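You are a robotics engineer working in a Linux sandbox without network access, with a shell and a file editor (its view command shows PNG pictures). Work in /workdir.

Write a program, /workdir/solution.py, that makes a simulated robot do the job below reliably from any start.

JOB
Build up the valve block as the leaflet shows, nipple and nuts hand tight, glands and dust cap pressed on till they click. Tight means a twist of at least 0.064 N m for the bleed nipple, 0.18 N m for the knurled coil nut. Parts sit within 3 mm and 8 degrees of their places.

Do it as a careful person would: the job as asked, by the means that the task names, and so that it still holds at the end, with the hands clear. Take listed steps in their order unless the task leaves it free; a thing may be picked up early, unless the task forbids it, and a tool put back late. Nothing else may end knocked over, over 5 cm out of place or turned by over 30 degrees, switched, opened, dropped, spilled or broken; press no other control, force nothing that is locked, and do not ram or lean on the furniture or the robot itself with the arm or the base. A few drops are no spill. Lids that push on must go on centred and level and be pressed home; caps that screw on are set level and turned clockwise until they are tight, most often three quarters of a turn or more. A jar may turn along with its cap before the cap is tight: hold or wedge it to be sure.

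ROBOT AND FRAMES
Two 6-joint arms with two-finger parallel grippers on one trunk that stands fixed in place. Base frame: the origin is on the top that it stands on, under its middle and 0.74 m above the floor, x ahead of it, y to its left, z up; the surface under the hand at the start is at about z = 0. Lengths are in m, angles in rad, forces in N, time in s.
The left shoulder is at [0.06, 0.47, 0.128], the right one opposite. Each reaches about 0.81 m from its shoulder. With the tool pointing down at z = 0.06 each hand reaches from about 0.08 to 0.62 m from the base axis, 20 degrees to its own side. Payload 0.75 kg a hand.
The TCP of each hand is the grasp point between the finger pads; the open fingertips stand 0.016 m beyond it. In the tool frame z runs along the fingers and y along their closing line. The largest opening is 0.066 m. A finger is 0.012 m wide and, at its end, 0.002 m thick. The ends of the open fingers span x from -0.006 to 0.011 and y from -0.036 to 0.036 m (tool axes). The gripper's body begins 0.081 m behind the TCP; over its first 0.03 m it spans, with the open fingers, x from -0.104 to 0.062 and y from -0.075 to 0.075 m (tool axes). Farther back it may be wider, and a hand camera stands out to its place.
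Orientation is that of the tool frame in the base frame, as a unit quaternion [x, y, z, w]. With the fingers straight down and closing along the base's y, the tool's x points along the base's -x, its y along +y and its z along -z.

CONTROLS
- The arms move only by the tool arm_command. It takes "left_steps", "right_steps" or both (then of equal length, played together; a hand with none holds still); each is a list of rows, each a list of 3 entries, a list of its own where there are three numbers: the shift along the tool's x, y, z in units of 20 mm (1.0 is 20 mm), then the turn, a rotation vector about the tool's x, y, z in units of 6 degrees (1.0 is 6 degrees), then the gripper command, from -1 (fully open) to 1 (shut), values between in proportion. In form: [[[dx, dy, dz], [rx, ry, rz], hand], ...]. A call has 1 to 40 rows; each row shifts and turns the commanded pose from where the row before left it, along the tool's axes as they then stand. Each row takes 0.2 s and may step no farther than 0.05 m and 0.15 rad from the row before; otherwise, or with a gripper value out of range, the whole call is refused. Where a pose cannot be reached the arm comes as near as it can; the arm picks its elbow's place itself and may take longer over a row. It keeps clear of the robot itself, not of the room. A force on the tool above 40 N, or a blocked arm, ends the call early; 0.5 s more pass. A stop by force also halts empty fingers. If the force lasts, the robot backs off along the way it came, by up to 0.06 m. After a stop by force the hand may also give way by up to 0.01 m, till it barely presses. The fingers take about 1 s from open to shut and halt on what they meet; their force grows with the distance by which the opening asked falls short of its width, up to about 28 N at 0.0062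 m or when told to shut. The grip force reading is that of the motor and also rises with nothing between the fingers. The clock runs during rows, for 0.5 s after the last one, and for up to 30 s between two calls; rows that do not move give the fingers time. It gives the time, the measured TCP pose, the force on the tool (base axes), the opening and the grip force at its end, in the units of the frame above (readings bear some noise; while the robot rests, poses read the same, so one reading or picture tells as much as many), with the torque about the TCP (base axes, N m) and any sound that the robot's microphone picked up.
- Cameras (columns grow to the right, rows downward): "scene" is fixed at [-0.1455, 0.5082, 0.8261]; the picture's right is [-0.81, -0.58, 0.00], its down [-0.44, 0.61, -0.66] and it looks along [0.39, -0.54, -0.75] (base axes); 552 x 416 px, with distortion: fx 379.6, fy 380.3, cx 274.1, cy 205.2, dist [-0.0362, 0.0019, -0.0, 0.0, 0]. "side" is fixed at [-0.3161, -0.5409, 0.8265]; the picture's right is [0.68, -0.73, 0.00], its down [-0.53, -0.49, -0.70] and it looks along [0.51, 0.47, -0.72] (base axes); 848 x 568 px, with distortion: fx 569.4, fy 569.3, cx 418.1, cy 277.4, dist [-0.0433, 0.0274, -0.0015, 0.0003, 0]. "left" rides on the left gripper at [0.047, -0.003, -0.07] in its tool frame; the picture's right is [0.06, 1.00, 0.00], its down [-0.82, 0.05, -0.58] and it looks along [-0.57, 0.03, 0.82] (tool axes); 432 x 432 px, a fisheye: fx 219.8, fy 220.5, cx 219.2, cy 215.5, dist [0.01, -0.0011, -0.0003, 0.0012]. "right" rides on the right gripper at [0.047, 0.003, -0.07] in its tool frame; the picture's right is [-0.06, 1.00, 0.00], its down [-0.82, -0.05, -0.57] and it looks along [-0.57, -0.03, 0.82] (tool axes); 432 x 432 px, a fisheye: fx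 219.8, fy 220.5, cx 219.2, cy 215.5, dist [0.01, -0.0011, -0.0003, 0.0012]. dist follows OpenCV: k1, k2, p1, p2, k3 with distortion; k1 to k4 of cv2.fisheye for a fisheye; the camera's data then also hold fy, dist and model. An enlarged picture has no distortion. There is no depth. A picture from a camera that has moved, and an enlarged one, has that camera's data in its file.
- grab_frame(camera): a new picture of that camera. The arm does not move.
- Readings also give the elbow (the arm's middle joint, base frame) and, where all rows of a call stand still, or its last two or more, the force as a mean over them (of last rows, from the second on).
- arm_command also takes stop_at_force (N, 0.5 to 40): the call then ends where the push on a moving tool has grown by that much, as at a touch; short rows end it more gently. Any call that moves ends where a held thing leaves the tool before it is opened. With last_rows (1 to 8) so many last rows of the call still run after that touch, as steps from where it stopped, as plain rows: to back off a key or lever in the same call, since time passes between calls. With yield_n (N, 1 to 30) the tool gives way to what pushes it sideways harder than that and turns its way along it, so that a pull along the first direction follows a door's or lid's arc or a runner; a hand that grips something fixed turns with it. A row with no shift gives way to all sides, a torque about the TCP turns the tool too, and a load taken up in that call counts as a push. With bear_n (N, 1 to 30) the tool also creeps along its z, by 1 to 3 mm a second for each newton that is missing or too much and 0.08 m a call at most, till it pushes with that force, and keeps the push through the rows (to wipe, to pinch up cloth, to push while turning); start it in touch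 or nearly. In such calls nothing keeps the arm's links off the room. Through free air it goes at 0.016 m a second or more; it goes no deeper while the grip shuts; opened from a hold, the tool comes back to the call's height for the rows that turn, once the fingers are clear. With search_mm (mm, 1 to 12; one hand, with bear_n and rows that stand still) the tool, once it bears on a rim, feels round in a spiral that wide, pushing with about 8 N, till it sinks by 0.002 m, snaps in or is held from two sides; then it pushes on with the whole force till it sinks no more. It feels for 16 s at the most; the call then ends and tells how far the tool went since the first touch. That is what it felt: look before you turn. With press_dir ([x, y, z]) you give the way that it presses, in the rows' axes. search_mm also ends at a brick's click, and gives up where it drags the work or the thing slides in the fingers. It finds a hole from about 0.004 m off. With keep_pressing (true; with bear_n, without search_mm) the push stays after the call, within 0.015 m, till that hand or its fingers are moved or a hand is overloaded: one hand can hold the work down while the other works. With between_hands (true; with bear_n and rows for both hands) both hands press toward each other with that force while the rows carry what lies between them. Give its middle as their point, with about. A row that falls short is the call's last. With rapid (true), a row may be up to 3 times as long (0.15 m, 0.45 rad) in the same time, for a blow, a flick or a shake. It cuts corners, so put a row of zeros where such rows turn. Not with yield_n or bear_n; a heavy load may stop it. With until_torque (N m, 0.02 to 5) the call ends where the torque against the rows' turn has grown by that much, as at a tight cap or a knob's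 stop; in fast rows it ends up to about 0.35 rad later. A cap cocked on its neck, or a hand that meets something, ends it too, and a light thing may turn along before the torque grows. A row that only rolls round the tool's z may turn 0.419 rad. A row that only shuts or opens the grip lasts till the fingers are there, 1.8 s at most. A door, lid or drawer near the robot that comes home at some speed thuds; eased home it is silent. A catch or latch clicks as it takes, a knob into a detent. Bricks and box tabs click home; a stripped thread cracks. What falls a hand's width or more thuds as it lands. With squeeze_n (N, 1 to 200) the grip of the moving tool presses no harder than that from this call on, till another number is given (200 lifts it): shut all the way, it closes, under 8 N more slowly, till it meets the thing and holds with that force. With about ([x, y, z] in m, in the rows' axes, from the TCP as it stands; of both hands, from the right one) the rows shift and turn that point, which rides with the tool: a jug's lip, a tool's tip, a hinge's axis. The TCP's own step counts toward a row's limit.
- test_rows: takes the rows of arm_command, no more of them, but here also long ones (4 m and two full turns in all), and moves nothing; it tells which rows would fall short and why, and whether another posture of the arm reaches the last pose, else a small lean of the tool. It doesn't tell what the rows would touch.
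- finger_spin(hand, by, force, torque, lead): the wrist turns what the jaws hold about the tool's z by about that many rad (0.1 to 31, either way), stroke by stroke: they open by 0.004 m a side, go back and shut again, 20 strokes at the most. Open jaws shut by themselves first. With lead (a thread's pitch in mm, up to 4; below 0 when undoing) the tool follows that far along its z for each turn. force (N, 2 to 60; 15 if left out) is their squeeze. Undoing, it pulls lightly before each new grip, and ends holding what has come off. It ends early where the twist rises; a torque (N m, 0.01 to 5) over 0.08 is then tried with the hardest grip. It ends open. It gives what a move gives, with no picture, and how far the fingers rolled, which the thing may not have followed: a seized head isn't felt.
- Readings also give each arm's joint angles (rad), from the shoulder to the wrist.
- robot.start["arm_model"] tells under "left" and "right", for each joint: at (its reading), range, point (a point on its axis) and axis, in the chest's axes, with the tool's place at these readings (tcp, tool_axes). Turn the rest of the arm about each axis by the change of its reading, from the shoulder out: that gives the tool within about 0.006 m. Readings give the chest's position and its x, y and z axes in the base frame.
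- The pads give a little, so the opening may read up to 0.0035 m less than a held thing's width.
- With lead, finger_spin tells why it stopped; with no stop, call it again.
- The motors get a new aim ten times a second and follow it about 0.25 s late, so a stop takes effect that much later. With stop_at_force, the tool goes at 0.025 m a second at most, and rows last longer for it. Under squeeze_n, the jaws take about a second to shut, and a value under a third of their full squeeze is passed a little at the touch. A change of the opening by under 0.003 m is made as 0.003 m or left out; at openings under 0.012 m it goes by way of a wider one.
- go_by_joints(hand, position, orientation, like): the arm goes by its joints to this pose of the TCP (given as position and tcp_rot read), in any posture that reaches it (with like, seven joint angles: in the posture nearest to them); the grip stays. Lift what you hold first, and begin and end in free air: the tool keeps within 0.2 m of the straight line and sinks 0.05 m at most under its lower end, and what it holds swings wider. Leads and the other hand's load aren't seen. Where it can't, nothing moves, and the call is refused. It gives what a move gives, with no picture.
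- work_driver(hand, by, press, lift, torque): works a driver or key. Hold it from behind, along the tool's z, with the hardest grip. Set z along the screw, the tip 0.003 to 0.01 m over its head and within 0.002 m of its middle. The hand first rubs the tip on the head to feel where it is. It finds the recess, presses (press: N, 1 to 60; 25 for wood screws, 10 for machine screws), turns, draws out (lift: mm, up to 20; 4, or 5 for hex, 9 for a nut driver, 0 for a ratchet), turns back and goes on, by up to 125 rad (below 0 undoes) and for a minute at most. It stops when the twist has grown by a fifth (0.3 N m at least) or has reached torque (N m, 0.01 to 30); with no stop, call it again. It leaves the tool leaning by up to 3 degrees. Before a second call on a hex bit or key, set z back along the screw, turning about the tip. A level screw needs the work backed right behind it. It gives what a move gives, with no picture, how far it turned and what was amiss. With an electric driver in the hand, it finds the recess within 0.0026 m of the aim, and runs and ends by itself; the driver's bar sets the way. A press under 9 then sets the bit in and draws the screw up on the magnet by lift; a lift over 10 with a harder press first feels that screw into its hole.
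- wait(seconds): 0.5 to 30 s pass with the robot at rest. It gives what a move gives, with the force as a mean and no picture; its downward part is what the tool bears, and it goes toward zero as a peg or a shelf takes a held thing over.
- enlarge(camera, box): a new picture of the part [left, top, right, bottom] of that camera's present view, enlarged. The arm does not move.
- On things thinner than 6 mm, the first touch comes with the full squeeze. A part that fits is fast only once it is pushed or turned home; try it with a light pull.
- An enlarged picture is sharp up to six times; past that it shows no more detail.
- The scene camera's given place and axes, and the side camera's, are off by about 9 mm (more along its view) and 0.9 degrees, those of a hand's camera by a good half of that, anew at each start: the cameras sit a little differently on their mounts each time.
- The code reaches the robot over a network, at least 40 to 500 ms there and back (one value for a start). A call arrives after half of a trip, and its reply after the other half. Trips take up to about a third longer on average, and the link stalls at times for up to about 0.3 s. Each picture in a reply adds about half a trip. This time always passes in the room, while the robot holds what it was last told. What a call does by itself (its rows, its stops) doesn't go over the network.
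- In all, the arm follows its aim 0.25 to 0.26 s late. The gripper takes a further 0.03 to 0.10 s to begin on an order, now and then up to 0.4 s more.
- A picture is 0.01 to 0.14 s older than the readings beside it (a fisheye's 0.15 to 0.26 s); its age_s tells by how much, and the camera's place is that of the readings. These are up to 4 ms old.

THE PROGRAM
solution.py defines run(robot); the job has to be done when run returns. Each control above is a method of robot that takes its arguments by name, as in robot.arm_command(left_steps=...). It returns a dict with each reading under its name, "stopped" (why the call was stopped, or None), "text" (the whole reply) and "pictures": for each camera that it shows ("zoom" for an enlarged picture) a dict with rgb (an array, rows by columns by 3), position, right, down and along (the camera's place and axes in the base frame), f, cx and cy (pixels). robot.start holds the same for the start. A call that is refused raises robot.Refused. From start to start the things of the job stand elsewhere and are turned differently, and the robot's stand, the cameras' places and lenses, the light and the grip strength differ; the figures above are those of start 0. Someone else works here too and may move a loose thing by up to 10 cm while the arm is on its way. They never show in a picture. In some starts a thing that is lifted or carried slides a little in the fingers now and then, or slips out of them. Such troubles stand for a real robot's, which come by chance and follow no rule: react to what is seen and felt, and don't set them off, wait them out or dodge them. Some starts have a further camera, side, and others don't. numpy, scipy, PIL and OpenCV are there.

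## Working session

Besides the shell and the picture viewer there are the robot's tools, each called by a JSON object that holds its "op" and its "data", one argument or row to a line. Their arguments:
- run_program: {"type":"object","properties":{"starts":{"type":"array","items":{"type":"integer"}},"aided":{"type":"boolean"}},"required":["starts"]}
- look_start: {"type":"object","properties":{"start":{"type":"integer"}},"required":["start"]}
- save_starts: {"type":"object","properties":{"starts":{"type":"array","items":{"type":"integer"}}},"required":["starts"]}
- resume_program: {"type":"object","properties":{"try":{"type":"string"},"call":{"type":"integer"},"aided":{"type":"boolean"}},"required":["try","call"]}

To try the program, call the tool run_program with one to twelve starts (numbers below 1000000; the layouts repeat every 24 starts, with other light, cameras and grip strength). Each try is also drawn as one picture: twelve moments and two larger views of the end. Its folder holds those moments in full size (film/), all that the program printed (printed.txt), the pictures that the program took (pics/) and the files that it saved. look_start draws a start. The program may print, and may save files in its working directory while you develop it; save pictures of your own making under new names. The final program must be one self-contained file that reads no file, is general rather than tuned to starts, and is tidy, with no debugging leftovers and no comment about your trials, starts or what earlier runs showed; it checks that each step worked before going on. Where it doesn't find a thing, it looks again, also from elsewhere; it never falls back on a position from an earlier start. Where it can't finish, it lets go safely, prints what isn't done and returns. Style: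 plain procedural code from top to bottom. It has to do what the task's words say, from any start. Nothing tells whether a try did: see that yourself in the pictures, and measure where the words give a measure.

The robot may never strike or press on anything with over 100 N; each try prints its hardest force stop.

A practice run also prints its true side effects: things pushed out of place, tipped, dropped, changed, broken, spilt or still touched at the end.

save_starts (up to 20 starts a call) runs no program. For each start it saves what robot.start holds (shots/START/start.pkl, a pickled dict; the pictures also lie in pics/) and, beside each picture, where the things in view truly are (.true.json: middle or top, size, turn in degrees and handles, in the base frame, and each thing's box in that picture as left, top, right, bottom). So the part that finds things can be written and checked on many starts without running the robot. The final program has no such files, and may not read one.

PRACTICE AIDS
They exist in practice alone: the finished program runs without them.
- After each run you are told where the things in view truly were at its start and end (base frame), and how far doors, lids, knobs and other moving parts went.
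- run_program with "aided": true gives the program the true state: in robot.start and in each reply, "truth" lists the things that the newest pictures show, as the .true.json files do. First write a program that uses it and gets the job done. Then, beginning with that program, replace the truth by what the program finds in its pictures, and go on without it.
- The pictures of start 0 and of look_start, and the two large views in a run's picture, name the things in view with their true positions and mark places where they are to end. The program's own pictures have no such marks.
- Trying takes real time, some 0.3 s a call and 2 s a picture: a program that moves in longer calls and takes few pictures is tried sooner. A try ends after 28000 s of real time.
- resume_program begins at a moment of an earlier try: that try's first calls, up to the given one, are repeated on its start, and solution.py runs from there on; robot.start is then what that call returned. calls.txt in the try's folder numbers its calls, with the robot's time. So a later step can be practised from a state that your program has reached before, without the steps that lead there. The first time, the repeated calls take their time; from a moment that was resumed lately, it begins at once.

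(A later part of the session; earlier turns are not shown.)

```bash
cd /workdir; cat src/e_block.py src/f_parts.py src/f_rest.py
```

```text
# ---------------------------------------------------------------- the block and the calibration

FREE = (0.1, 0.1, 0.1, 1, 1, 1)
LEVEL = [(1, 0, 0), (0, 1, 0)]


def search_block(picture):
    """Looks for the block anywhere in the picture. Gives its pose in the camera's frame and the agreement."""
    step, corner, size, rim = 0.002, (-0.05, -0.25), 250, 60
    view = top_view(picture, picture['soft'], BLOCK_TOP, corner, (size, size), step)
    maps = [np.pad(m, rim) for m in edge_maps(view, 12.0, 4)]
    points, directions = block_model(np.array([0, 0, 1.0]))
    flat = points[:, 2] < BLOCK_TOP + MM
    guesses = []
    for yaw in np.radians(np.arange(0, 360, 4)):
        cells = np.round((points[flat] @ rot_z(yaw).T)[:, :2] / step).astype(int) + rim
        bins = direction_bins(directions[flat] @ rot_z(yaw + np.pi / 2).T)
        match = sum(maps[k][v:v + size, u:u + size] for (u, v), k in zip(cells, bins))
        v, u = np.unravel_index(match.argmax(), match.shape)
        guesses.append((match.max(), upright([corner[0] + u * step, corner[1] + v * step, 0], yaw)))
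    guesses.sort(key=lambda guess: -guess[0])
    fits = [fit(picture, inverse(picture['pose']) @ pose, block_model, FREE, (12, 10, 8, 6, 4, 3, 2, 2))
            for _, pose in guesses[:8]]
    return max(fits, key=lambda result: result[1])


def calibrate():
    """Finds the block's pose, the joints' offsets and the cameras' seats that explain all views of the block."""
    doubt = np.r_[1, 1, 10, ([0.03, 0.01, 0.01, 0.06, 0.03, 0.04] + [0.006] * 3 + [0.008] * 3) * 2]
    middle = upright([0, 0, 0.06])

    def misfit(values):
        WORLD['block'] = upright([values[0], values[1], 0], values[2])
        ARM['left']['error'], ARM['right']['error'] = values[3:15], values[15:]
        gaps = [pose_gap(true_tool(hand, q) @ true_mount(hand) @ seen @ middle, WORLD['block'] @ middle)
                for hand, q, seen in WORLD['views']]
        gaps = np.array(gaps) / ([0.0003] * 3 + [0.0025] * 3)
        return np.r_[values / doubt, gaps.ravel()]

    values = np.r_[WORLD['block'][:2, 3], yaw_of(WORLD['block']), ARM['left']['error'], ARM['right']['error']]
    for _ in range(3):
        now = misfit(values)
        jacobian = np.array([misfit(values + change) - now for change in np.eye(27) * 1e-6]).T / 1e-6
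        values = values - np.linalg.lstsq(jacobian, now, rcond=None)[0]
    return np.abs(misfit(values)[27:]).reshape(-1, 6).max(axis=1)


def view_block(robot, hand, anywhere):
    """Photographs the block and calibrates anew. Tells whether the block was seen."""
    if anywhere:
        picture = photograph(robot, hand, [65, 0, 365, 300])
        seen, share = search_block(picture)
    else:
        corners = [(x * BLOCK_HALF[0], y * BLOCK_HALF[1], BLOCK_TOP) for x in (-1, 1) for y in (-1, 1)]
        picture = photograph_around(robot, hand, apply(WORLD['block'], corners), 0.015)
        seen = slid(picture, inverse(picture['pose']) @ WORLD['block'], block_model, 50, LEVEL)
        seen, share = fit(picture, seen, block_model, FREE, (10, 8, 6, 4, 3, 2, 2))
    if share < 0.65:
        return False
    if not WORLD['views']:
        WORLD['block'] = picture['pose'] @ seen
    WORLD['views'].append((hand, picture['q'], seen))
    misfits = calibrate()
    if misfits.max() > 6 and len(misfits) > 2:
        del WORLD['views'][misfits.argmax()]
        calibrate()
    return True


def calibrate_hand(robot, hand):
    make_way(robot, hand)
    side = ARM[hand]['side']
    for x, y in ((0.2, 0.05), (0.25, 0.08), (0.17, 0.1), (0.3, 0.1), (0.22, 0.15)):
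        travel(robot, hand, frame(tool_axes(0), [x, y * side, 0.23]))
        if view_block(robot, hand, True):
            break
    else:
        raise Trouble('the valve block was not found')
    middle = apply(WORLD['block'], [0, 0, 0.06])
    heading = bearing(hand, middle)
    things, points = standing_things(), hand_points(FULLY_OPEN)
    for roll, inward, sideways in ((2.4, 0.15, 0), (1.6, 0.55, 0), (0.8, 0.25, 0.4), (0, 0.05, 0), (-0.5, 0.5, 0),
                                   (-1.2, 0.2, -0.3), (-2.3, 0.2, 0.1), (-1.5, 0.45, 0.3), (0.3, 0.3, -0.3)):
        lean = rot(rot_z(heading) @ [sideways * -side, -inward, 0])
        for outward in np.arange(0, 0.08, 0.01):
            axes = lean @ tool_axes(heading + roll * side)
            pose = within_reach(hand, frame(axes, middle + axes @ [-0.02, 0, -0.115] + [outward, 0, outward / 3]))
            if clearance(apply(pose, points), things) > 0.025:
                travel(robot, hand, pose)
                view_block(robot, hand, False)
                break
    if sum(view[0] == hand for view in WORLD['views']) < 5:
        raise Trouble('the %s camera could not be calibrated on the block' % hand)


# ---------------------------------------------------------------- finding the parts

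STANDING = (0.02, 0.02, 0.002, 0.003, 0.003, 0.15)
RACK_TOP = 0.0305
TABLE = (np.array([-0.13, -0.48]), (400, 640))      # the corner and the size in cells of the area that is searched
CELL = 0.0015

# The face that shows from above: its inner and outer radius and its height in mm, its colour and
# the least match that counts. The parts that are easiest to tell come first.
FACES = {'gland': (6.4, 18.5, 17, 'red', 0.55), 'seal': (9.2, 13.5, 5, 'green', 0.5),
         'coil': (9, 18.3, 40, 'black', 0.5), 'cap': (0, 6.8, 13, 'orange', 0.4),
         'nut': (0, 12.3, 22, 'brass', 0.72), 'piston': (6, 14.3, 18, 'brass', 0.5),
         'plunger': (0, 4.6, 46, 'steel', 0.5), 'nipple': (3.5, 7.2, 21, 'brass', 0.3)}


def extent(kind, pose):
    radius, height = np.max(KINDS[kind]['outline'], axis=0) * MM
    radius = 0.03 if kind == 'coil' else radius
    return apply(pose, np.vstack([circle(0, 0, z, radius, 12)[0] for z in (0, height)]))


def edge_match(picture, pose, edges):
    """Gives how clearly the picture shows these edges of a thing at this pose in the camera's frame."""
    pixels, normals = edge_normals(picture, pose, *edges)
    there = unhidden(picture, pixels)
    maps = edges_of(picture)
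    return sum(maps[k][v, u] for (u, v), k in zip(np.round(pixels[there]).astype(int), direction_bins(normals[there])))


def turn_match(picture, kind, seen):
    """Gives how well a nipple's hexagon, or a coil's connector and label, match at this pose in the camera's frame."""
    eye = inverse(seen)[:3, 3]
    edges = visible(key_edges(kind, eye), eye, posts_of(kind))
    if kind == 'nipple':
        return edge_match(picture, seen, edges)
    wall = np.vstack([circle(0, 0, z, 0.019, 72)[0] for z in (0.012, 0.02, 0.028)])
    wall = wall[(wall[:, :2] @ eye[:2] > 0.019 * 0.028)]
    label = wall[wall[:, 1] < -0.019 * np.cos(LABEL)]
    yellow = share_of(picture, 'yellow', apply(picture['pose'] @ seen, label))
    grey = share_of(picture, 'grey', apply(picture['pose'] @ seen, circle(0, 0.024, 0.036, 0.003, 8)[0]))
    return edge_match(picture, seen, edges) / max(24, len(edges[0])) ** 0.5 / 5 * (0.4 + 0.6 * grey) + 2 * (yellow - 0.3) * len(label) / (len(wall) + 20)


def best_turn(picture, kind, seen, trust=0.0):
    """Turns a nipple or a coil about its axis to where it matches best. trust favours the given turn."""
    turns = np.radians(np.arange(-30, 30, 2) if kind == 'nipple' else np.arange(0, 360, 1.5))
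    matches = [turn_match(picture, kind, seen @ upright([0, 0, 0], turn)) for turn in turns]
    return seen @ upright([0, 0, 0], turns[np.argmax(matches + trust * np.exp(-(wrap(turns) / 0.2) ** 2))])


def sunk_of(kind, pose):
    """Gives how far a part is hidden in its rack."""
    racked = kind in ('plunger', 'nipple') and tilt_of(pose) < 0.1 and abs(pose[2, 3] - size_of(kind, 'rest')) < 0.004
    return RACK_TOP - MM - pose[2, 3] if racked else -1.0


def measure(picture, kind, foot, yaw, reach):
    """Fits a standing part near foot. Gives its pose and the share of its edges that agree."""
    sunk = sunk_of(kind, upright(foot))
    seen = inverse(picture['pose']) @ upright(foot, yaw)
    seen = slid(picture, seen, part_model(kind, sunk, False), reach, LEVEL)
    seen, share = fit(picture, seen, part_model(kind, sunk, False), STANDING, (5, 3, 2, 2))
    if kind in ('nipple', 'coil'):
        seen = slid(picture, best_turn(picture, kind, seen), part_model(kind, sunk), 12, LEVEL)
        seen, share = fit(picture, seen, part_model(kind, sunk), STANDING, (4, 3, 2, 2))
    return picture['pose'] @ seen, share


def colours_of(picture):
    """Sorts the pixels by the colours that occur on the table."""
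    if 'colours' not in picture:
        hue, depth, light = cv2.split(cv2.cvtColor(cv2.GaussianBlur(picture['rgb'], (0, 0), 0.7), cv2.COLOR_RGB2HSV))
        blue = (hue > 95) & (hue < 120) & (depth > 45)
        usual_depth, usual_light = (np.median(layer[blue]) if blue.any() else 70 for layer in (depth, light))
        dull = np.where((hue > 85) & (hue < 135), depth < 0.6 * usual_depth, depth < 60)
        picture['colours'] = dict(
            dull=dull, bare=blue & ~dull & (light > 0.6 * usual_light),
            blue=blue, red=((hue < 8) | (hue > 172)) & (depth > 70), green=(hue > 50) & (hue < 88) & (depth > 70),
            orange=(hue > 7) & (hue < 16) & (depth > 150), black=(light < 120) & (depth < 60) | (light < 35),
            brass=(hue > 14) & (hue < 40) & (depth > 40) | (light > 235) & (depth < 50),
            steel=(depth < 50) & (light > 80), grey=depth < 55, yellow=(hue > 14) & (hue < 42) & (depth > 80),
            wood=(hue > 10) & (hue < 24) & (depth > 70))
    return picture['colours']


def face_match(picture, kind, foot_height):
    """Gives for each cell of the table how well the picture shows the top face of such a part there."""
    inner, outer, height = np.array(FACES[kind][:3]) * MM
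    where = (foot_height + height, TABLE[0], TABLE[1], CELL)
    layers = np.dstack([colours_of(picture)[FACES[kind][3]], picture['fingers'] == 0]).astype(np.float32)
    colour, seen = cv2.split(top_view(picture, layers, *where))
    view = top_view(picture, picture['soft'], *where)
    slope = (cv2.Sobel(view, cv2.CV_32F, 1, 0) + 1j * cv2.Sobel(view, cv2.CV_32F, 0, 1)) / 8
    edges = (slope ** 2).sum(axis=2) / ((np.abs(slope) ** 2).sum(axis=2) + 60)
    x, y = np.meshgrid(*[np.arange(-15, 16) * CELL] * 2)
    radius, across = np.hypot(x, y), np.exp(2j * np.arctan2(y, x))
    face = (radius >= inner) & (radius <= outer)
    rims = sum(np.exp(-((radius - rim) / CELL) ** 2) for rim in (inner, outer) if rim)
    rims = rims / rims.sum() * across
    roundness = cv2.filter2D(edges.real, -1, rims.real) + cv2.filter2D(edges.imag, -1, rims.imag)
    seen = cv2.filter2D(seen, -1, face / face.sum()) > 0.95
    return np.where(seen, np.maximum(roundness, 0) * cv2.filter2D(colour, -1, face / face.sum()), -1)


def share_of(picture, colour, points):
    """Gives the share of these points that show in this colour."""
    pixels = project(picture, apply(inverse(picture['pose']), points.reshape(-1, 3)))
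    u, v = np.round(pixels[unhidden(picture, pixels)]).astype(int).T
    return colours_of(picture)[colour][v, u].sum() / max(len(u), 1)


def open_table(place):
    """Tells whether a place lies beside the block and the leaflet."""
    local = apply(inverse(WORLD['block']), place)
    x, y, _ = apply(inverse(WORLD['leaflet']), local)
    return (abs(local[0]) > 0.119 or abs(local[1]) > 0.052) and (abs(x) > 0.21 or y < 0)


def missing_of(kind):
    """Gives how many parts of this kind are neither fitted nor known to lie somewhere."""
    kinds = [part['kind'] for part in WORLD['parts']] + [fitted for fitted, _ in WORLD['fitted']]
    return len(KINDS[kind]['places']) - kinds.count(kind)


def find_standing(pictures, kind):
    """Adds the standing parts of this kind to the loose parts, the best matches first."""
    rest = size_of(kind, 'rest')
    matches = np.array([face_match(picture, kind, rest) for picture in pictures])
    nearby = np.array([cv2.dilate(match, np.ones((3, 3))) for match in matches])
    second, best = np.sort(nearby, axis=0)[-2:]
    both = (2 * best + np.where(second < 0, 0.6 * best, second)) / 3 + 0.1 * matches.max(axis=0)
    peaks = np.argwhere((both == cv2.dilate(both, np.ones((15, 15)))) & (both > FACES[kind][4]))
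    for v, u in sorted(peaks, key=lambda peak: -both[tuple(peak)]):
        foot = np.r_[TABLE[0] + np.array([u, v]) * CELL, rest]
        clearest = [pictures[i] for i in np.argsort(-nearby[:, v, u])[:2]]
        taken = any(np.linalg.norm(foot[:2] - part['pose'][:2, 3]) < 0.02 for part in WORLD['parts'])
        racked = max(share_of(picture, 'wood', circle(*foot[:2], RACK_TOP, 0.017)[0]) for picture in clearest) > 0.45
        if not missing_of(kind) or taken or not open_table(foot) or rest and not racked:
            continue
        pose, share = max((measure(picture, kind, foot, 0.0, 4) for picture in clearest), key=lambda result: result[1])
        note('candidate', kind=kind, foot=foot, match=both[v, u], share=share)
        if share > 0.35:
            WORLD['parts'].append(dict(kind=kind, pose=upright([*pose[:2, 3], rest], yaw_of(pose)), ground=0.0))
            if rest:
                WORLD['racks'].append((*pose[:2, 3], RACK_TOP, 0.036))


def find_leaflet(pictures):
    """Finds the leaflet's lower edge: a long strip behind the block in which no picture shows the table."""
    corner, size, step = np.array([-0.35, -0.6]), (250, 300), 0.004
    layers = [np.dstack([p['fingers'] == 0, colours_of(p)['blue'] & (p['fingers'] == 0)]) for p in pictures]
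    seen, bare = cv2.split(np.max([top_view(picture, layer.astype(np.float32), 0, corner, size, step)
                                   for picture, layer in zip(pictures, layers)], axis=0))
    cells = np.stack(np.meshgrid(np.arange(size[0]), np.arange(size[1]), 0), axis=-1)[:, :, 0] * step + [*corner, 0]
    x, y, _ = np.moveaxis(apply(inverse(WORLD['block']), cells), -1, 0)
    behind = (abs(x) < 0.2) & (y > 0.1) & (y < 0.35)
    guesses = []
    for yaw in yaw_of(WORLD['block']) + np.radians(np.arange(-36, 37, 2)):
        x, y, _ = np.moveaxis((cells[:121, :121] - cells[60, 60]) @ rot_z(yaw), -1, 0)
        paper = (abs(x) < 0.21) & (y > 0) & (y < 0.03)
        rim = (abs(x) < 0.23) & (y > -0.02) & (y < 0.03) & ~paper
        match = cv2.filter2D(seen - 2 * bare, -1, paper / paper.sum() - rim / rim.sum()) * behind
        guesses.append((match.max(), upright(cells[np.unravel_index(match.argmax(), match.shape)], yaw)))
    match, pose = max(guesses, key=lambda guess: guess[0])
    note('leaflet', match=match, pose=inverse(WORLD['block']) @ pose)
    if match > 1:
        WORLD['leaflet'] = inverse(WORLD['block']) @ pose


# ---------------------------------------------------------------- parts that have fallen

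# The colours that a part shows if not just that of its face, and the tilts in degrees at which it may rest.
SHOWS = {'piston': ('yellow', 'dull'), 'coil': ('yellow', 'dull'), 'plunger': ('dull',), 'nipple': ('yellow',), 'nut': ('yellow',)}
TILTS = {'piston': (0, 90, 105, 180), 'gland': (0, 30, 60, 90, 145, 180), 'seal': (0, 30)}
GROUNDS = (0.0, RACK_TOP, BLOCK_TOP)


def middle_of(kind, pose):
    return apply(pose, [0, 0, height_of(kind) / 2])


def lying(kind, axes, spot, ground):
    """Gives the pose in which a part with these axes rests on the ground with its middle over spot."""
    pose = frame(axes, [0, 0, 0])
    return frame(axes, np.r_[spot[:2] - middle_of(kind, pose)[:2], ground - lowest_of(kind, pose)])


def snapped(kind, pose, ground):
    """Gives the pose in which a part rests on the ground if this one is nearly that, else this one."""
    changes = np.radians(TILTS.get(kind, (0, 90, 180))) - tilt_of(pose)
    change, hinge = min(changes, key=abs), np.cross([0, 0, 1], pose[:3, 2])
    if abs(change) > (0.25 if change == changes[0] else 0.12) or abs(lowest_of(kind, pose) - ground) > 0.006:
        return pose
    return lying(kind, rot(hinge * change / (np.linalg.norm(hinge) + 1e-9)) @ pose[:3, :3], middle_of(kind, pose), ground)


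def known_pixels(picture):
    """Gives the pixels that the fingers, the standing parts and the fitted parts cover."""
    things = [(part['kind'], part['pose']) for part in WORLD['parts'] if not part.get('fell')]
    things += [(kind, WORLD['block'] @ upright([*place, size_of(kind, 'seat')])) for kind, place in WORLD['fitted']]
    covered = picture['fingers'] > 0
    for kind, pose in things:
        covered |= silhouette(picture, kind, inverse(picture['pose']) @ pose)
    return cv2.dilate(covered.astype(np.uint8), np.ones((7, 7))) > 0


def likeness(picture, kind):
    """Gives for each pixel whether its colour speaks for this part (1) or shows the table (-1)."""
    colours = colours_of(picture)
    own = np.any([colours[name] for name in SHOWS.get(kind, [FACES[kind][3]])], axis=0)
    return np.select([known_pixels(picture), own, colours['bare']], [0, 1, -1]).astype(np.float32)


def stencil(picture, kind, pose):
    """Gives weights for the pixels that a part covers, and opposite ones for those just round it."""
    covered = silhouette(picture, kind, inverse(picture['pose']) @ pose).astype(np.uint8)
    around = cv2.dilate(covered, np.ones((13, 13))) - covered
    return sum(mask * np.float32(weight / max(cv2.countNonZero(mask), 1)) for mask, weight in ((covered, 0.5), (around, -0.5)))


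def best_spot(pictures, layers, kind, pose):
    """Slides a part over its ground to where its outline fits its colours best. Gives the match and the pose."""
    middle, match = middle_of(kind, pose), 0
    for picture, layer in zip(pictures, layers):
        anchor = np.clip(project(picture, apply(inverse(picture['pose']), [middle]))[0], 0, len(layer) - 1).astype(int)
        sums = cv2.filter2D(layer, -1, stencil(picture, kind, pose), anchor=anchor.tolist(), borderType=cv2.BORDER_CONSTANT)
        match = match + top_view(picture, sums, middle[2], middle[:2] - 25 * MM, (51, 51), MM)
    v, u = np.unravel_index(match.argmax(), match.shape)
    return match.max(), shifted(pose, np.array([u - 25, v - 25, 0]) * MM)


def best_rest(pictures, kind, spot, ground):
    """Finds how a part lies near spot. Gives its pose and how well its colours and its edges match."""
    layers, model = [likeness(picture, kind) for picture in pictures], part_model(kind, keyed=kind == 'coil')
    half = upright([0, 0, height_of(kind) / 2])

    def colours(pose):
        return np.mean([np.vdot(layer, stencil(picture, kind, pose)) for picture, layer in zip(pictures, layers)])

    def edges(pose):
        return np.mean([fit(picture, inverse(picture['pose']) @ pose, model, [0.0006] * 3 + [0.02] * 3, (5, 3, 2))[1]
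                        for picture in pictures])

    def keyed(pose):
        turn = np.mean([turn_match(picture, kind, inverse(picture['pose']) @ pose) for picture in pictures]) if kind == 'coil' else 0
        return colours(pose) + 0.15 * turn

    def refined(pose):
        def moved(values):
            return nudged(pose @ half, np.r_[values[:3] * MM, values[3:] * 0.06, 0]) @ inverse(half)
        for _ in range(1 + (kind == 'coil')):
            if kind == 'coil':
                pose = max((pose @ upright([0, 0, 0], turn) for turn in np.radians(np.arange(0, 360, 8))), key=keyed)
            pose = moved(least(lambda values: 10 * values @ values - 1e4 * colours(moved(values)), 5, 1.5))
        return snapped(kind, pose, ground)

    guesses = []
    for tilt in np.radians(TILTS.get(kind, (0, 90, 180))):
        rests = [lying(kind, rot_z(yaw) @ rot([0, tilt, 0]), spot, ground) for yaw in (YAWS if np.sin(tilt) > 0.1 else [0])]
        matches, poses = zip(*[best_spot(pictures, layers, kind, pose) for pose in rests])
        peaks = [i for i in np.argsort(matches)[::-1] if matches[i - 1] <= matches[i] >= matches[(i + 1) % len(matches)]]
        guesses += [poses[i] for i in peaks[:4]]
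    if kind == 'coil':
        guesses += [turned(pose, middle_of(kind, pose), np.pi) for pose in guesses if abs(pose[2, 2]) < 0.1]
    results = [(pose, keyed(pose), edges(pose)) for pose in [*map(refined, guesses), *guesses[:kind != 'coil']]]
    note('rests', kind=kind, results=results)
    return max(results, key=lambda result: result[1] + 0.6 * result[2] + 0.04 * (tilt_of(result[0]) < 0.2))


def stray_colours(pictures, kind):
    """Gives for each ground and each cell how much of this kind's colours shows there that no known part explains."""
    radius = np.sqrt(size_of(kind, 'width') * max(height_of(kind), 0.015) / np.pi)
    off = np.hypot(*np.meshgrid(*[np.arange(-15, 16) * 2 * CELL] * 2)) - radius
    disc, ring = off < 0, (off > 0.01) & (off < 0.022)
    blob = np.float32(disc / disc.sum() - 0.8 * ring / ring.sum())
    layers = [np.maximum(likeness(picture, kind), 0) for picture in pictures]
    layers = [np.where(known_pixels(picture), cv2.morphologyEx(layer, cv2.MORPH_CLOSE, np.ones((27, 27))), layer)
              for picture, layer in zip(pictures, layers)]
    maps = []
    for ground in GROUNDS:
        views = [top_view(picture, layer, ground + radius / 2, TABLE[0], np.array(TABLE[1]) // 2, 2 * CELL)
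                 for picture, layer in zip(pictures, layers)]
        second, best = np.sort([cv2.filter2D(view, -1, blob).clip(0) for view in views], axis=0)[-2:]
        maps.append(0.4 * best + 0.6 * second)
    return np.array(maps)


def find_fallen(pictures, kind):
    """Adds a part of this kind to the loose parts where its colours have newly turned up."""
    new = stray_colours(pictures, kind) - [cv2.dilate(layer, np.ones((3, 3))) for layer in WORLD['usual'][kind]]
    peaks = np.argwhere((new == [cv2.dilate(layer, np.ones((9, 9))) for layer in new]) & (new > 0.12))
    for level, v, u in sorted(peaks, key=lambda peak: -new[tuple(peak)] + 0.05 * (peak[0] == 1)):
        spot = np.r_[TABLE[0] + np.array([u, v]) * 2 * CELL, GROUNDS[level]]
        x, y, _ = np.abs(apply(inverse(WORLD['block']), spot))
        on_block = x < BLOCK_HALF[0] and y < BLOCK_HALF[1]
        on_rack = any(np.linalg.norm(spot[:2] - rack[:2]) < 0.035 for rack in WORLD['racks'])
        taken = [part['pose'][:2, 3] for part in WORLD['parts'] if part['kind'] == kind and part.get('fell')]
        fresh = all(np.linalg.norm(spot[:2] - other) > 0.025 for other in taken + WORLD['decoys'])
        if fresh and (not on_block, on_rack, on_block)[level]:
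            note('stray', kind=kind, spot=spot, match=new[level, v, u])
            WORLD['parts'].append(dict(kind=kind, pose=upright(spot), ground=spot[2], fell=True))
            return


def examine(robot, hand, part):
    """Looks from three sides at a part that may have fallen, and notes how it lies."""
    kind, middle = part['kind'], middle_of(part['kind'], part['pose'])
    make_way(robot, hand)
    pictures = []
    for roll in np.copysign(2, roll_of(hand, true_tool(hand))) * np.array([1, 0, -1]):
        travel(robot, hand, viewpoint(hand, middle, 0.213 + part['ground'], 0.075, bearing(hand, middle) + roll), opening=FULLY_OPEN)
        pictures.append(photograph_around(robot, hand, middle[None], 0.055))
        note('close', kind=kind, picture=pictures[-1], hand=hand, middle=middle, ground=part['ground'])
    fix_aim(robot, hand)
    part['pose'], colours, edges = best_rest(pictures, kind, middle, part['ground'])
    note('rest', kind=kind, pose=part['pose'], colours=colours, edges=edges)
    if edges < 0.3 or colours < 0.15:
        WORLD['decoys'].append(middle[:2])
        raise Trouble('it is not where it seemed to lie')


def survey_pictures(robot, hand, aside):
    """Photographs the table on this hand's side from six places, all moved by aside."""
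    make_way(robot, hand)
    side, middle = ARM[hand]['side'], WORLD['block'][0, 3]
    pictures = []
    for y, x in ((0.12, 0.14), (0.12, 0), (0.13, -0.13), (0.27, -0.13), (0.3, -0.03), (0.29, 0.14)):
        spot = [middle + x + aside[0], (y + aside[1]) * side]
        travel(robot, hand, viewpoint(hand, spot, 0.31, 0.03, 0.0), opening=FULLY_OPEN)
        pictures.append(photograph(robot, hand, [100, 0, 340, 240]))
        note('survey', picture=pictures[-1], hand=hand)
    return pictures


def find_all(pictures):
    """Notes anew where the loose parts are. One that has changed its place may also have fallen over."""
    earlier, WORLD['parts'] = [part['pose'][:3, 3] for part in WORLD['parts'] if not part.get('fell')], []
    for kind in FACES:
        find_standing(pictures, kind)
    if 'usual' not in WORLD:
        WORLD['usual'] = {kind: stray_colours(pictures, kind) for kind in KINDS}
        return
    for part in WORLD['parts']:
        stayed = any(np.linalg.norm(part['pose'][:3, 3] - foot) < 0.008 for foot in earlier)
        part['fell'] = not stayed and not KINDS[part['kind']]['rest']
    for kind in KINDS:
        for _ in range(missing_of(kind)):
            find_fallen(pictures, kind)


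def survey(robot, attempt):
    """Looks over the whole table with both hands, from other places at later attempts."""
    aside = 0.05 * min(attempt, 1) * np.array([np.cos(2.4 * attempt), np.sin(2.4 * attempt)])
    hands = sorted(HANDS, key=lambda hand: hand != WORLD['busy'])
    pictures = [picture for hand in hands for picture in survey_pictures(robot, hand, aside)]
    if 'usual' not in WORLD:
        find_leaflet(pictures)
    find_all(pictures)
    note('found', parts=[dict(p) for p in WORLD['parts']])
```

```bash
cd /workdir; cat src/g_handle.py
```

```text
# ---------------------------------------------------------------- planning a grip

SPARE = 0.012       # how much wider than a part the jaws open
LEANS = (0, 0.12, -0.12, 0.25, -0.25, 0.38, -0.38)
WIDE_LEANS = (0.5, -0.5, 0.6, -0.6, 0.7, -0.7, 0.78, -0.78, 0.86, -0.86)
YAWS = np.radians(np.arange(0, 360, 15))
FIRST_TURN = 1.3    # how far a threaded part is turned before it is first let go


def spot_of(place, height):
    return apply(WORLD['block'], [*place, height])


def hover_height(kind):
    """Gives the height at which a part waits over its place, clear of a plunger in the tube."""
    return size_of(kind, 'mouth') + (0.016 if kind in ('seal', 'coil', 'nut') else 0.009)


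def stands(part):
    return tilt_of(part['pose']) < 0.1


def grasp_yaws(part):
    axis, yaw = part['pose'][:3, 2], np.arctan2(-part['pose'][0, 1], part['pose'][1, 1])
    if abs(axis[2]) < 0.99:
        return np.arctan2(axis[1], axis[0]) + np.array([np.pi, 0])
    if part['kind'] == 'nipple':
        return yaw + np.pi / 2 + np.arange(6) * np.pi / 3
    if part['kind'] == 'coil':
        return yaw + np.radians([side * 90 + aside for side in (-1, 1) for aside in range(-40, 41, 10)])
    return YAWS


def grasp_pose(part, yaw, lean):
    axes = tool_axes(yaw, lean)
    if stands(part):
        tips = apply(part['pose'], [0, 0, size_of(part['kind'], 'tips') + 0.004 * abs(lean)])
    else:
        tips = apply(part['pose'], [0, 0, size_of(part['kind'], 'waist')]) + 0.004 * axes[:, 2]
    tips[2] = max(tips[2], part['ground'] + 0.005 * abs(np.sin(lean)))
    return frame(axes, tips - axes @ PAD)


def pose_for(held, foot, yaw):
    """Gives the tool's pose at this yaw in which the held part stands upright on foot."""
    return upright(foot, yaw - heading_of(inverse(held))) @ inverse(held)


def cost_at(hand, pose, way_out, points, things, over_block):
    """Gives how awkward a pose is that the tool reaches from way_out above it."""
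    if min(reach_left(hand, pose), reach_left(hand, shifted(pose, [0, 0, way_out]))) < 0:
        return np.inf
    return discomfort(clearance(apply(pose, points), things, over_block)) + 0.05 * abs(roll_of(hand, pose))


def ways_to_take(part, hand, lean):
    points, things = hand_points(size_of(part['kind'], 'width') + SPARE), standing_things([part.get('place')], part)
    bottom = lowest_of(part['kind'], part['pose'])
    things = things[things[:, 2] > RACK_TOP] if bottom > 0.01 else things
    takes = [grasp_pose(part, yaw, lean) for yaw in grasp_yaws(part)]
    ways = [dict(part=part, hand=hand, take=take, held=inverse(take) @ part['pose'],
                 cost=cost_at(hand, take, 0.04, points, things, 'place' in part or bottom > 0.04)
                 + 0.5 * (WORLD['busy'] != hand)) for take in takes]
    return [way for way in ways if way['cost'] < np.inf]


def ways_to_fit(part, place, hand):
    """Gives the ways in which a hand can take a part and fit it: its poses for both, and their cost."""
    kind = part['kind']
    points, things = hand_points(size_of(kind, 'width') + SPARE), standing_things([place], part)
    seat = spot_of(place, size_of(kind, 'seat'))

    def puts(held, yaws):
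        turns = np.linspace(0, FIRST_TURN, 4) if kind in THREADS else [0]
        costs = [max(cost_at(hand, pose_for(held, seat, yaw - turn), hover_height(kind) - seat[2], points, things, True)
                     for turn in turns) for yaw in yaws]
        return [(cost, pose_for(held, seat, yaw)) for cost, yaw in zip(costs, yaws)
                if cost < np.inf and wrap(yaw - bearing(hand, seat)) - turns[-1] > -np.pi]

    ways = []
    for lean in LEANS if stands(part) else WIDE_LEANS[3::2] if kind in ('plunger', 'nipple') else ():
        takes = [way for way in ways_to_take(part, hand, lean) if way['held'][2, 2] < -0.5]
        fits = puts(takes[0]['held'], YAWS) if takes and kind != 'coil' else []
        for way in takes:
            if kind == 'coil':
                fits = puts(way['held'], [heading_of(inverse(way['held'])) + yaw_of(WORLD['block']) + COIL_TURN])
            ways += [dict(way, put=put, cost=way['cost'] + cost + 4 * abs(lean) * stands(part)
                          + 0.05 * abs(roll_of(hand, way['take']) - roll_of(hand, put))) for cost, put in fits]
    return ways


def free_spots(hand, part):
    """Gives a few roomy spots on the table that the hand reaches with ease."""
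    things, choices = standing_things(skip=part), []
    for x in np.arange(-0.36, 0.37, 0.02):
        for y in np.arange(-0.14, 0.15, 0.02):
            spot = spot_of((x, y), 0.005)[None]
            room = min(distance_to(spot, things), distance_to_block(spot), distance_to_leaflet(spot + [0, 0, 0.05]), 0.07)
            away = abs(np.linalg.norm(spot[0, :2] - ARM[hand]['shoulder'][:2]) - 0.3)
            if room > 0.03 and away < 0.15:
                choices.append((0.15 * away - room, spot[0, :2]))
    spots = []
    for _, spot in sorted(choices, key=lambda choice: choice[0]):
        if all(np.linalg.norm(spot - other) > 0.06 for other in spots):
            spots.append(spot)
    return spots[:4]


def resting(kind, held, axes, spot):
    """Gives the tool's pose with these axes in which the held part touches the table at spot."""
    pose = frame(axes, [0, 0, 0]) @ held
    return frame(axes, np.r_[spot - apply(pose, [0, 0, height_of(kind) / 2])[:2], -lowest_of(kind, pose)])


def unrest(kind, tilt):
    """Gives a cost for setting a part down at this tilt: low if it will stand, higher if it will lie."""
    if tilt < 0.45 and kind not in ('plunger', 'nipple'):
        return 8 * tilt
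    if -0.3 < tilt - np.pi / 2 < 0.2 or kind == 'gland' and 0.9 < tilt < np.pi / 2:
        return 8 + 8 * max(tilt - np.pi / 2, 0.0 if kind == 'gland' else np.pi / 2 - tilt)
    return 16 if tilt > 3 else np.inf


def ways_to_move(part, hand):
    """Gives the ways in which a hand can take a part and set it down on a free spot, upright if it can."""
    kind = part['kind']
    points, things = hand_points(size_of(kind, 'width') + SPARE), standing_things(skip=part)
    spots, ways = free_spots(hand, part), []
    for lean in LEANS if stands(part) else LEANS[::3] + WIDE_LEANS:
        for way in sorted(ways_to_take(part, hand, lean), key=lambda way: way['cost'])[:2]:
            tilts = {new: unrest(kind, tilt_of(tool_axes(0, new) @ way['held'][:3, :3])) for new in LEANS + WIDE_LEANS}
            for new in sorted(tilts, key=tilts.get)[:3]:
                for spot in spots if tilts[new] < np.inf else ():
                    puts = [resting(kind, way['held'], tool_axes(yaw, new), spot) for yaw in YAWS[::2]]
                    ways += [dict(way, put=put, spot=spot, cost=way['cost'] + 5 + tilts[new] + abs(lean)
                                  + cost_at(hand, put, 0.03, points, things, False)) for put in puts]
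    return [way for way in ways if way['cost'] < np.inf]


def plan(robot, parts, place, hands=HANDS):
    """Chooses a part, the hand and its poses for taking and for putting, and clears that hand's way."""
    ways = [way for part in parts for hand in hands for way in ways_to_fit(part, place, hand)]
    for moving in (False, True):
        if moving:
            ways += [way for part in parts for hand in hands if 'place' not in part for way in ways_to_move(part, hand)]
        ways = sorted(ways, key=lambda way: way['cost'])
        tested = {}
        for way in ways:
            if way['cost'] > 6 and not moving or len(tested) > 60:
                break
            make_way(robot, way['hand'])
            for pose in (way['take'], way['put']):
                key = pose.round(4).tobytes()
                tested[key] = tested[key] if key in tested else allowed(robot, way['hand'], pose)
                if not tested[key]:
                    break
            else:
                note('plan', kind=way['part']['kind'], **{k: v for k, v in way.items() if k != 'part'})
                return way
    raise Trouble('it is out of reach')


# ---------------------------------------------------------------- taking and setting down

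def look_at_part(robot, hand, part, yaw):
    """Measures a part where it stands."""
    kind, foot = part['kind'], part['pose'][:3, 3]
    travel(robot, hand, viewpoint(hand, foot, 0.213 + max(0, foot[2] - 0.04), 0.03, yaw),
           opening=size_of(kind, 'width') + SPARE)
    fix_aim(robot, hand)
    picture = photograph_around(robot, hand, extent(kind, part['pose']), 0.016)
    pose, share = measure(picture, kind, foot, yaw_of(part['pose']), 90)
    note('look', kind=kind, pose=pose, share=share, picture=picture, foot=foot)
    if share < 0.25:
        raise Trouble('it is not where it was')
    part['pose'] = upright([*pose[:2, 3], foot[2]], yaw_of(pose))


def still_there(robot, hand, part):
    """Looks past the open fingers whether a part has stayed where it was measured."""
    picture = photograph_around(robot, hand, extent(part['kind'], part['pose']), 0.01)
    seen = inverse(picture['pose']) @ part['pose']
    covered = silhouette(picture, part['kind'], seen) & (picture['fingers'] == 0)
    model = part_model(part['kind'], sunk_of(part['kind'], part['pose']), stands(part))
    shift = best_shift(picture, seen, model, 60) * np.linalg.norm(seen[:3, 3]) / picture['f']
    bare = colours_of(picture)['bare'][covered].sum() / max(covered.sum(), 1)
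    note('there', kind=part['kind'], pose=part['pose'], picture=picture, shift=shift, bare=bare)
    return bare < 0.6 and np.linalg.norm(shift) < 0.0045


def come_over(robot, hand, kind, grasp, top, point=PAD):
    """Brings the open fingers over a part whose top is at this height."""
    above = within_reach(hand, shifted(grasp, [0, 0, top + 0.008 - apply(grasp, PAD)[2]]))
    travel(robot, hand, above, opening=size_of(kind, 'width') + SPARE)
    settle(robot, hand, joints_for(hand, above), point, 0.0015, 0.002, 2)


def blocked(hand):
    return ARM[hand]['reply'][hand + '_force'][2] > 12


def come_down(robot, hand, grasp, point=PAD):
    goal = joints_for(hand, grasp, ARM[hand]['q'])
    go(robot, hand, grasp, 0.005)
    if blocked(hand) and miss_of(hand, goal, point)[2] > 0.004:
        raise Trouble('something is in the way')
    creep(robot, hand, goal, point, 0.002, 0.0015)
    note('down', miss=miss_of(hand, goal, point))


def shut_on(robot, hand, kind):
    width = set_fingers(robot, hand, 0, squeeze_n=KINDS[kind]['squeeze'])
    if not -0.0065 < width - size_of(kind, 'width') < 0.003:
        set_fingers(robot, hand, max(width, size_of(kind, 'width')) + SPARE)
        raise Trouble('the fingers missed it')


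def holding(hand):
    return ARM[hand]['opening'] == 0 and ARM[hand]['reply'][hand + '_opening'] > 0.003


def rise(robot, hand, by, pace=0.006):
    go(robot, hand, within_reach(hand, shifted(true_tool(hand), [0, 0, by])), pace)


def grip(robot, way):
    """Grips a part. Gives its pose in the tool's frame."""
    hand, part = way['hand'], way['part']
    kind = part['kind']
    come_over(robot, hand, kind, way['take'], max(top for _, _, top, _ in cylinders_of(kind, part['pose'])))
    if 'place' not in part and not still_there(robot, hand, part):
        raise Trouble('it has been moved')
    come_down(robot, hand, way['take'])
    shut_on(robot, hand, kind)
    held = inverse(true_tool(hand)) @ shifted(part['pose'], [0, 0, 0.0005])
    held[1, 3] -= apply(held, [0, 0, size_of(kind, 'tips' if stands(part) else 'waist')])[1]
    note('grip', kind=kind, width=ARM[hand]['reply'][hand + '_opening'], held=held)
    return held


def look_at_held(robot, hand, kind, held):
    """Measures the part in the fingers. Gives its pose in the tool's frame."""
    if not holding(hand):
        raise Trouble('it has slipped out of the fingers')
    picture = photograph_around(robot, hand, extent(kind, true_tool(hand) @ held), 0.006)
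    lens, whole = inverse(true_mount(hand)), part_model(kind)
    axis = held[:3, 2]
    across = np.cross([0, 1, 0], axis) / np.linalg.norm(np.cross([0, 1, 0], axis))
    pinch = frame(held[:3, :3].T @ np.array([across, np.cross(axis, across), axis]).T,
                  [0, 0, (PAD - [0, 0, 0.003] - held[:3, 3]) @ axis])

    def model(eye):
        points, directions = whole(apply(pinch, eye))
        return apply(inverse(pinch), points), directions @ pinch[:3, :3]

    def moved(values):
        return nudged(expected, np.r_[values[:3] * MM, values[3:] * 0.1, 0])

    def mismatch(values):
        wrong = silhouette(picture, kind, moved(values) @ inverse(pinch)) ^ colours_of(picture)['green']
        return wrong[picture['fingers'] == 0].mean() + 2e-5 * values @ values

    expected = lens @ held @ pinch
    if kind == 'seal':
        seen, share = fit(picture, moved(least(mismatch, 5, 1.5)), model, (0.001, 0.001, 0.002, 0.05, 0.05, 0.01), (3, 2, 2))
    else:
        seen, share = max((fit(picture, slid(picture, guess, model, 30, LEVEL), model,
                               (0.002, 0.001, 0.0005, 0.01, 0.03, 0.03), expected=guess)
                           for guess in (expected, nudged(expected, [0, 0, -0.002, 0, 0, 0]),
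                                         nudged(expected, [0, 0, 0, 0, 0.1, 0]), nudged(expected, [0, 0, 0, 0, -0.1, 0]))),
                          key=lambda result: result[1] - 20 * np.linalg.norm(pose_gap(result[0], expected) * ([1] * 3 + [0.04] * 3)))
    now = inverse(lens) @ seen @ inverse(pinch)
    note('held', kind=kind, before=held, now=now, share=share, picture=picture, pose=true_tool(hand) @ now,
         change=inverse(expected) @ seen, hand=hand, mount=true_mount(hand))
    return now


def carry(robot, hand, kind, held, goal):
    """Carries the held part to where the tool has the pose goal."""
    depth = max(apply(pose, PAD)[2] - lowest_of(kind, pose @ held) for pose in (true_tool(hand), goal))
    travel(robot, hand, within_reach(hand, goal), max(depth, 0))


def let_go(robot, hand, kind):
    WORLD['held'] = None
    ease(robot, hand)
    set_fingers(robot, hand, size_of(kind, 'width') + SPARE)
    rise(robot, hand, height_of(kind) - size_of(kind, 'tips') + 0.01)


def set_down(robot, hand, kind, held, goal, depth):
    """Sets the held part down with the tool at the pose goal, coming from depth above it."""
    above = within_reach(hand, shifted(goal, [0, 0, depth]))
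    carry(robot, hand, kind, held, above)
    settle(robot, hand, joints_for(hand, above), held[:3, 3], 0.001, 0.002, 6)
    come_down(robot, hand, goal, held[:3, 3])
    let_go(robot, hand, kind)


# ---------------------------------------------------------------- fitting a part

def picture_of_block(robot, hand, place, more):
    corners = [(place[0] + x, y, BLOCK_TOP) for x in (-0.05, 0.05) for y in (-0.05, 0.05)]
    return photograph_around(robot, hand, np.vstack([apply(WORLD['block'], corners), more]), 0.02)


def block_in(picture, cover):
    """Gives the block's pose as it shows in this picture, past the thing that the points of cover enclose."""
    picture = dict(picture, fingers=picture['fingers'].copy())
    pixels = project(picture, apply(inverse(picture['pose']), cover))
    cv2.fillConvexPoly(picture['fingers'], cv2.convexHull(pixels.astype(np.int32)), 1)
    seen, share = fit(picture, inverse(picture['pose']) @ WORLD['block'], block_model,
                      (0.001, 0.001, 0.0005, 0.003, 0.003, 0.004), (5, 4, 3, 2, 2))
    note('block', share=share, picture=picture, pose=picture['pose'] @ seen,
         change=inverse(WORLD['block']) @ picture['pose'] @ seen)
    return picture['pose'] @ seen if share > 0.5 else WORLD['block']


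def foot_height(hand, held):
    return (true_tool(hand) @ held)[2, 3]


def enter(robot, hand, kind, held, goal):
    """Sets the held part's foot over the pose goal and lowers it by the shoulder alone, so that it keeps its line."""
    arm, foot = ARM[hand], held[:3, 3]
    over = swung_to(hand, joints_for(hand, goal @ inverse(held), arm['q']), foot, hover_height(kind))
    shiver(robot, hand, over, np.ones(6))
    settle(robot, hand, over, foot, 0.0025, 0.003)
    for allowed_miss, heights in ((0.0004, [0.003]), (0.0006, [-0.004, -0.007, -0.01, -0.013])):
        if take_aim(robot, hand, foot, goal[:3, 3], allowed_miss) > 0.002:
            raise Trouble('the arm could not take aim')
        start, level = arm['q'], foot_height(hand, held)
        rest = arm['aim'].copy()
        rest[1] = start[1] - sag(hand, start)[1] + SLIDING[1]
        for height in goal[2, 3] + np.array(heights):
            if height < level:
                levels = np.linspace(level, height, 2 + int((level - height) / 0.002))[1:]
                play(robot, hand, [rest + swung_to(hand, start, foot, level) - start for level in levels])
                level = height
            note('enter', gap=(true_tool(hand) @ held)[:3, 3] - goal[:3, 3])
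            if foot_height(hand, held) < goal[2, 3] - 0.003:
                return True
    return False


def lower(robot, hand, held, goal, height):
    """Moves the held part's foot straight down to this height. Tells whether it gets there with a light push."""
    for push in (0, 4, 8):
        go(robot, hand, shifted(goal, [0, 0, height - goal[2, 3]]) @ inverse(held), 0.004, push=push)
        note('lower', to=height, push=push, gap=(true_tool(hand) @ held)[:3, 3] - np.r_[goal[:2, 3], 0])
        if WORLD['clicked'] or foot_height(hand, held) < height + 0.004:
            return True
        if blocked(hand):
            break
    return False


def holds_fast(robot, hand, held):
    """Tells whether the held part stays down under a light pull."""
    low = foot_height(hand, held)
    bear_down(robot, hand, -4)
    note('pull', low=low, z=foot_height(hand, held))
    return foot_height(hand, held) < low + 0.003


def slide_home(robot, hand, kind, held, goal):
    """Lowers a part that has entered its place and presses it on if it has to click. Tells whether it is down."""
    seat = size_of(kind, 'seat') + (0.002 if kind in ('plunger', 'seal') + CLICKING else 0)
    start = foot_height(hand, held)
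    for height in np.linspace(start, seat, 2 + int(abs(start - seat) / 0.014))[1:]:
        if not lower(robot, hand, held, goal, height) and foot_height(hand, held) > seat + 0.007:
            return False
    if kind in CLICKING:
        set_fingers(robot, hand, 0, squeeze_n=200)
        for force in (8, 14, 20, 26, 30):
            if not WORLD['clicked']:
                bear_down(robot, hand, force)
        WORLD['fast'] = WORLD['clicked']
    return True


def swing(robot, hand, pose, centre, angle, pitch=0.0, push=0.0):
    """Turns the tool from pose about the upright through centre, following a thread. Gives the last pose."""
    way, q = [], ARM[hand]['q']
    count = int(abs(angle) / 0.13) + 1
    for _ in range(count):
        pose = shifted(turned(pose, centre, angle / count), [0, 0, pitch * MM * angle / count / (2 * np.pi)])
        q = joints_for(hand, pose, q)
        way.append(q)
    follow(robot, hand, way, push)
    return pose


def try_to_fit(robot, hand, kind, held, goal):
    """Sets the held part in at the pose goal, and gives a thread its first turn. Tells whether it went in."""
    WORLD['clicked'] = False
    entered = enter(robot, hand, kind, held, goal)
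    if kind not in THREADS:
        return entered and slide_home(robot, hand, kind, held, goal)
    swing(robot, hand, true_tool(hand), goal[:3, 3], -FIRST_TURN, THREADS[kind]['pitch'], 2)
    WORLD['turned'] = FIRST_TURN
    return holds_fast(robot, hand, held)


def put_in(robot, way, place, held):
    """Carries the held part over its place and sets it in, with a few tries."""
    hand, kind, yaw = way['hand'], way['part']['kind'], heading_of(way['put'])
    hover = spot_of(place, hover_height(kind))
    carry(robot, hand, kind, held, pose_for(held, hover, yaw))
    for aside in ((0, 0), (0, 0), (0.8, 0), (-0.8, 0), (0, 0.8), (0, -0.8)):
        held = WORLD['held'] = look_at_held(robot, hand, kind, held)
        if reach_left(hand, pose_for(held, hover, yaw)) < -0.004 or held[:3, 2] @ way['held'][:3, 2] < np.cos(0.33):
            break
        block = block_in(picture_of_block(robot, hand, place, spot_of(place, 0)), extent(kind, true_tool(hand) @ held))
        mouth = apply(block, [*(place + np.array(aside) * MM), size_of(kind, 'mouth')])
        goal = upright(mouth, yaw_of(block) + COIL_TURN) if kind == 'coil' else pose_for(held, mouth, yaw) @ held
        try:
            if try_to_fit(robot, hand, kind, held, goal):
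                let_go(robot, hand, kind)
                return
        except Trouble as trouble:
            print('%s: %s' % (kind, trouble))
            note('trouble', kind=kind, why=str(trouble))
            if not holding(hand):
                raise
        rise(robot, hand, hover[2] + 0.004 - foot_height(hand, held), 0.005)
        go(robot, hand, within_reach(hand, pose_for(held, hover + [0, 0, 0.004], yaw)), 0.005)
        fix_aim(robot, hand)
    raise Trouble('it would not go in')


def fetch(robot, kind, place):
    """Takes a loose part of this kind and puts it in its place. A fallen or cramped one is first set up elsewhere."""
    parts = [part for part in WORLD['parts'] if part['kind'] == kind]
    if not parts:
        raise Trouble('none was found')
    for _ in range(6):
        parts = [part for part in parts if part.get('fell')][:1] or parts
        if parts[0].get('fell'):
            examine(robot, 'left' if parts[0]['pose'][1, 3] > 0 else 'right', parts[0])
        looked = WORLD['busy']
        way = plan(robot, parts, place)
        part, hand = way['part'], way['hand']
        if stands(part):
            look_at_part(robot, hand, part, heading_of(way['take']))
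        elif hand != looked:
            examine(robot, hand, part)
        way = plan(robot, [part], place, [hand])
        held = WORLD['held'] = grip(robot, way)
        WORLD['parts'] = [other for other in WORLD['parts'] if other is not part]
        rise(robot, hand, 0.03)
        if 'spot' not in way:
            return put_in(robot, way, place, held)
        held = look_at_held(robot, hand, kind, held)
        goal = resting(kind, held, way['put'][:3, :3], way['spot'])
        set_down(robot, hand, kind, held, goal, 0.015)
        parts = [dict(kind=kind, pose=goal @ held, ground=0.0, fell=True)]
        WORLD['parts'] += parts
    raise Trouble('it could not be set upright')


def seat_again(robot, kind, place, seen):
    """Grips a part that is in its place but not home, turns it true and presses it down."""
    part = dict(kind=kind, pose=upright(seen[:3, 3], yaw_of(seen)), ground=BLOCK_TOP, place=place)
    way = plan(robot, [part], place)
    hand, held = way['hand'], grip(robot, way)
    if kind == 'coil':
        swing(robot, hand, true_tool(hand), seen[:3, 3], roll_of(hand, way['put']) - roll_of(hand, way['take']))
    WORLD['clicked'] = False
    slide_home(robot, hand, kind, held, upright(seen[:3, 3], yaw_of(true_tool(hand) @ held)))
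    bear_down(robot, hand, 10)
    if kind in CLICKING and not WORLD['clicked']:
        WORLD['fast'] = holds_fast(robot, hand, held)
    let_go(robot, hand, kind)


# ---------------------------------------------------------------- screwing

AXLE = np.array([0.002, 0, PAD[2]])     # where a screw's axis lies between the fingertips
SPARE_TURNING = 0.008


def screwing_pose(hand, kind, centre, roll):
    axes = tool_axes(bearing(hand, centre) + roll)
    return frame(axes, np.r_[centre[:2], THREADS[kind]['tips'] * MM] - axes @ AXLE)


def free_arc(hand, kind, place):
    """Gives the longest range of rolls in which the hand can turn round a threaded part."""
    things, points = standing_things([place]), hand_points(size_of(kind, 'width') + SPARE_TURNING)
    best, first = (0, 0), None
    for roll in np.arange(-2.6, 2.61, 0.1):
        pose = screwing_pose(hand, kind, spot_of(place, 0), roll)
        if reach_left(hand, shifted(pose, [0, 0, 0.02])) < 0 or clearance(apply(pose, points), things, True) < 0.002:
            first = None
            continue
        first = roll if first is None else first
        best = max(best, (first, roll), key=lambda arc: arc[1] - arc[0])
    return best


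def screwing_hand(kind, place):
    def liking(hand):
        low, high = free_arc(hand, kind, place)
        return high - low + (hand == WORLD['busy'])
    return max(HANDS, key=liking)


def tighten(robot, hand, kind, place, seen):
    """Screws a started part down, stroke by stroke, till the wrist feels that it is tight."""
    arm, thread, centre = ARM[hand], THREADS[kind], seen[:3, 3]
    low, high = free_arc(hand, kind, place)
    roll = high - (high + bearing(hand, centre) - yaw_of(seen) - np.pi / 2) % thread['flats']
    note('arc', low=low, high=high, roll=roll)
    come_over(robot, hand, kind, screwing_pose(hand, kind, centre, roll), centre[2] + height_of(kind), AXLE)
    come_down(robot, hand, screwing_pose(hand, kind, centre, roll), AXLE)
    running, hits = [0.04], 0
    for _ in range(60):
        shut_on(robot, hand, kind)
        pose = true_tool(hand)
        while roll > low + 0.01 and hits < 3 and apply(true_tool(hand), AXLE)[2] < apply(pose, AXLE)[2] + 0.0025:
            step = min(roll - low, 0.05 if hits else np.clip(thread['turn'] - WORLD['turned'], 0.125, 2.1))
            pose = swing(robot, hand, pose, centre, -step, thread['pitch'])
            roll, WORLD['turned'] = roll - step, WORLD['turned'] + step
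            twist = arm['reply'][hand + '_wrist_torque'][2]
            hits = hits + 1 if twist - np.median(running) > thread['twist'] else 0
            if twist < 0.12:
                running.append(twist)
            note('twist', turned=WORLD['turned'], twist=twist, z=apply(true_tool(hand), AXLE)[2])
        ease(robot, hand)
        set_fingers(robot, hand, size_of(kind, 'width') + SPARE_TURNING)
        fix_aim(robot, hand)
        if hits >= 3 or WORLD['turned'] > thread['turn'] + 16:
            break
        back = (high - roll) // thread['flats'] * thread['flats']
        pose = shifted(screwing_pose(hand, kind, centre, roll), [0, 0, 0.002])
        creep(robot, hand, joints_for(hand, pose, arm['q']), AXLE, 0.003, 0.003)
        swing(robot, hand, pose, centre, back)
        roll += back
        creep(robot, hand, joints_for(hand, screwing_pose(hand, kind, centre, roll), arm['q']), AXLE, 0.002, 0.002)
    rise(robot, hand, 0.025)
    WORLD['fast'] = hits >= 3
```

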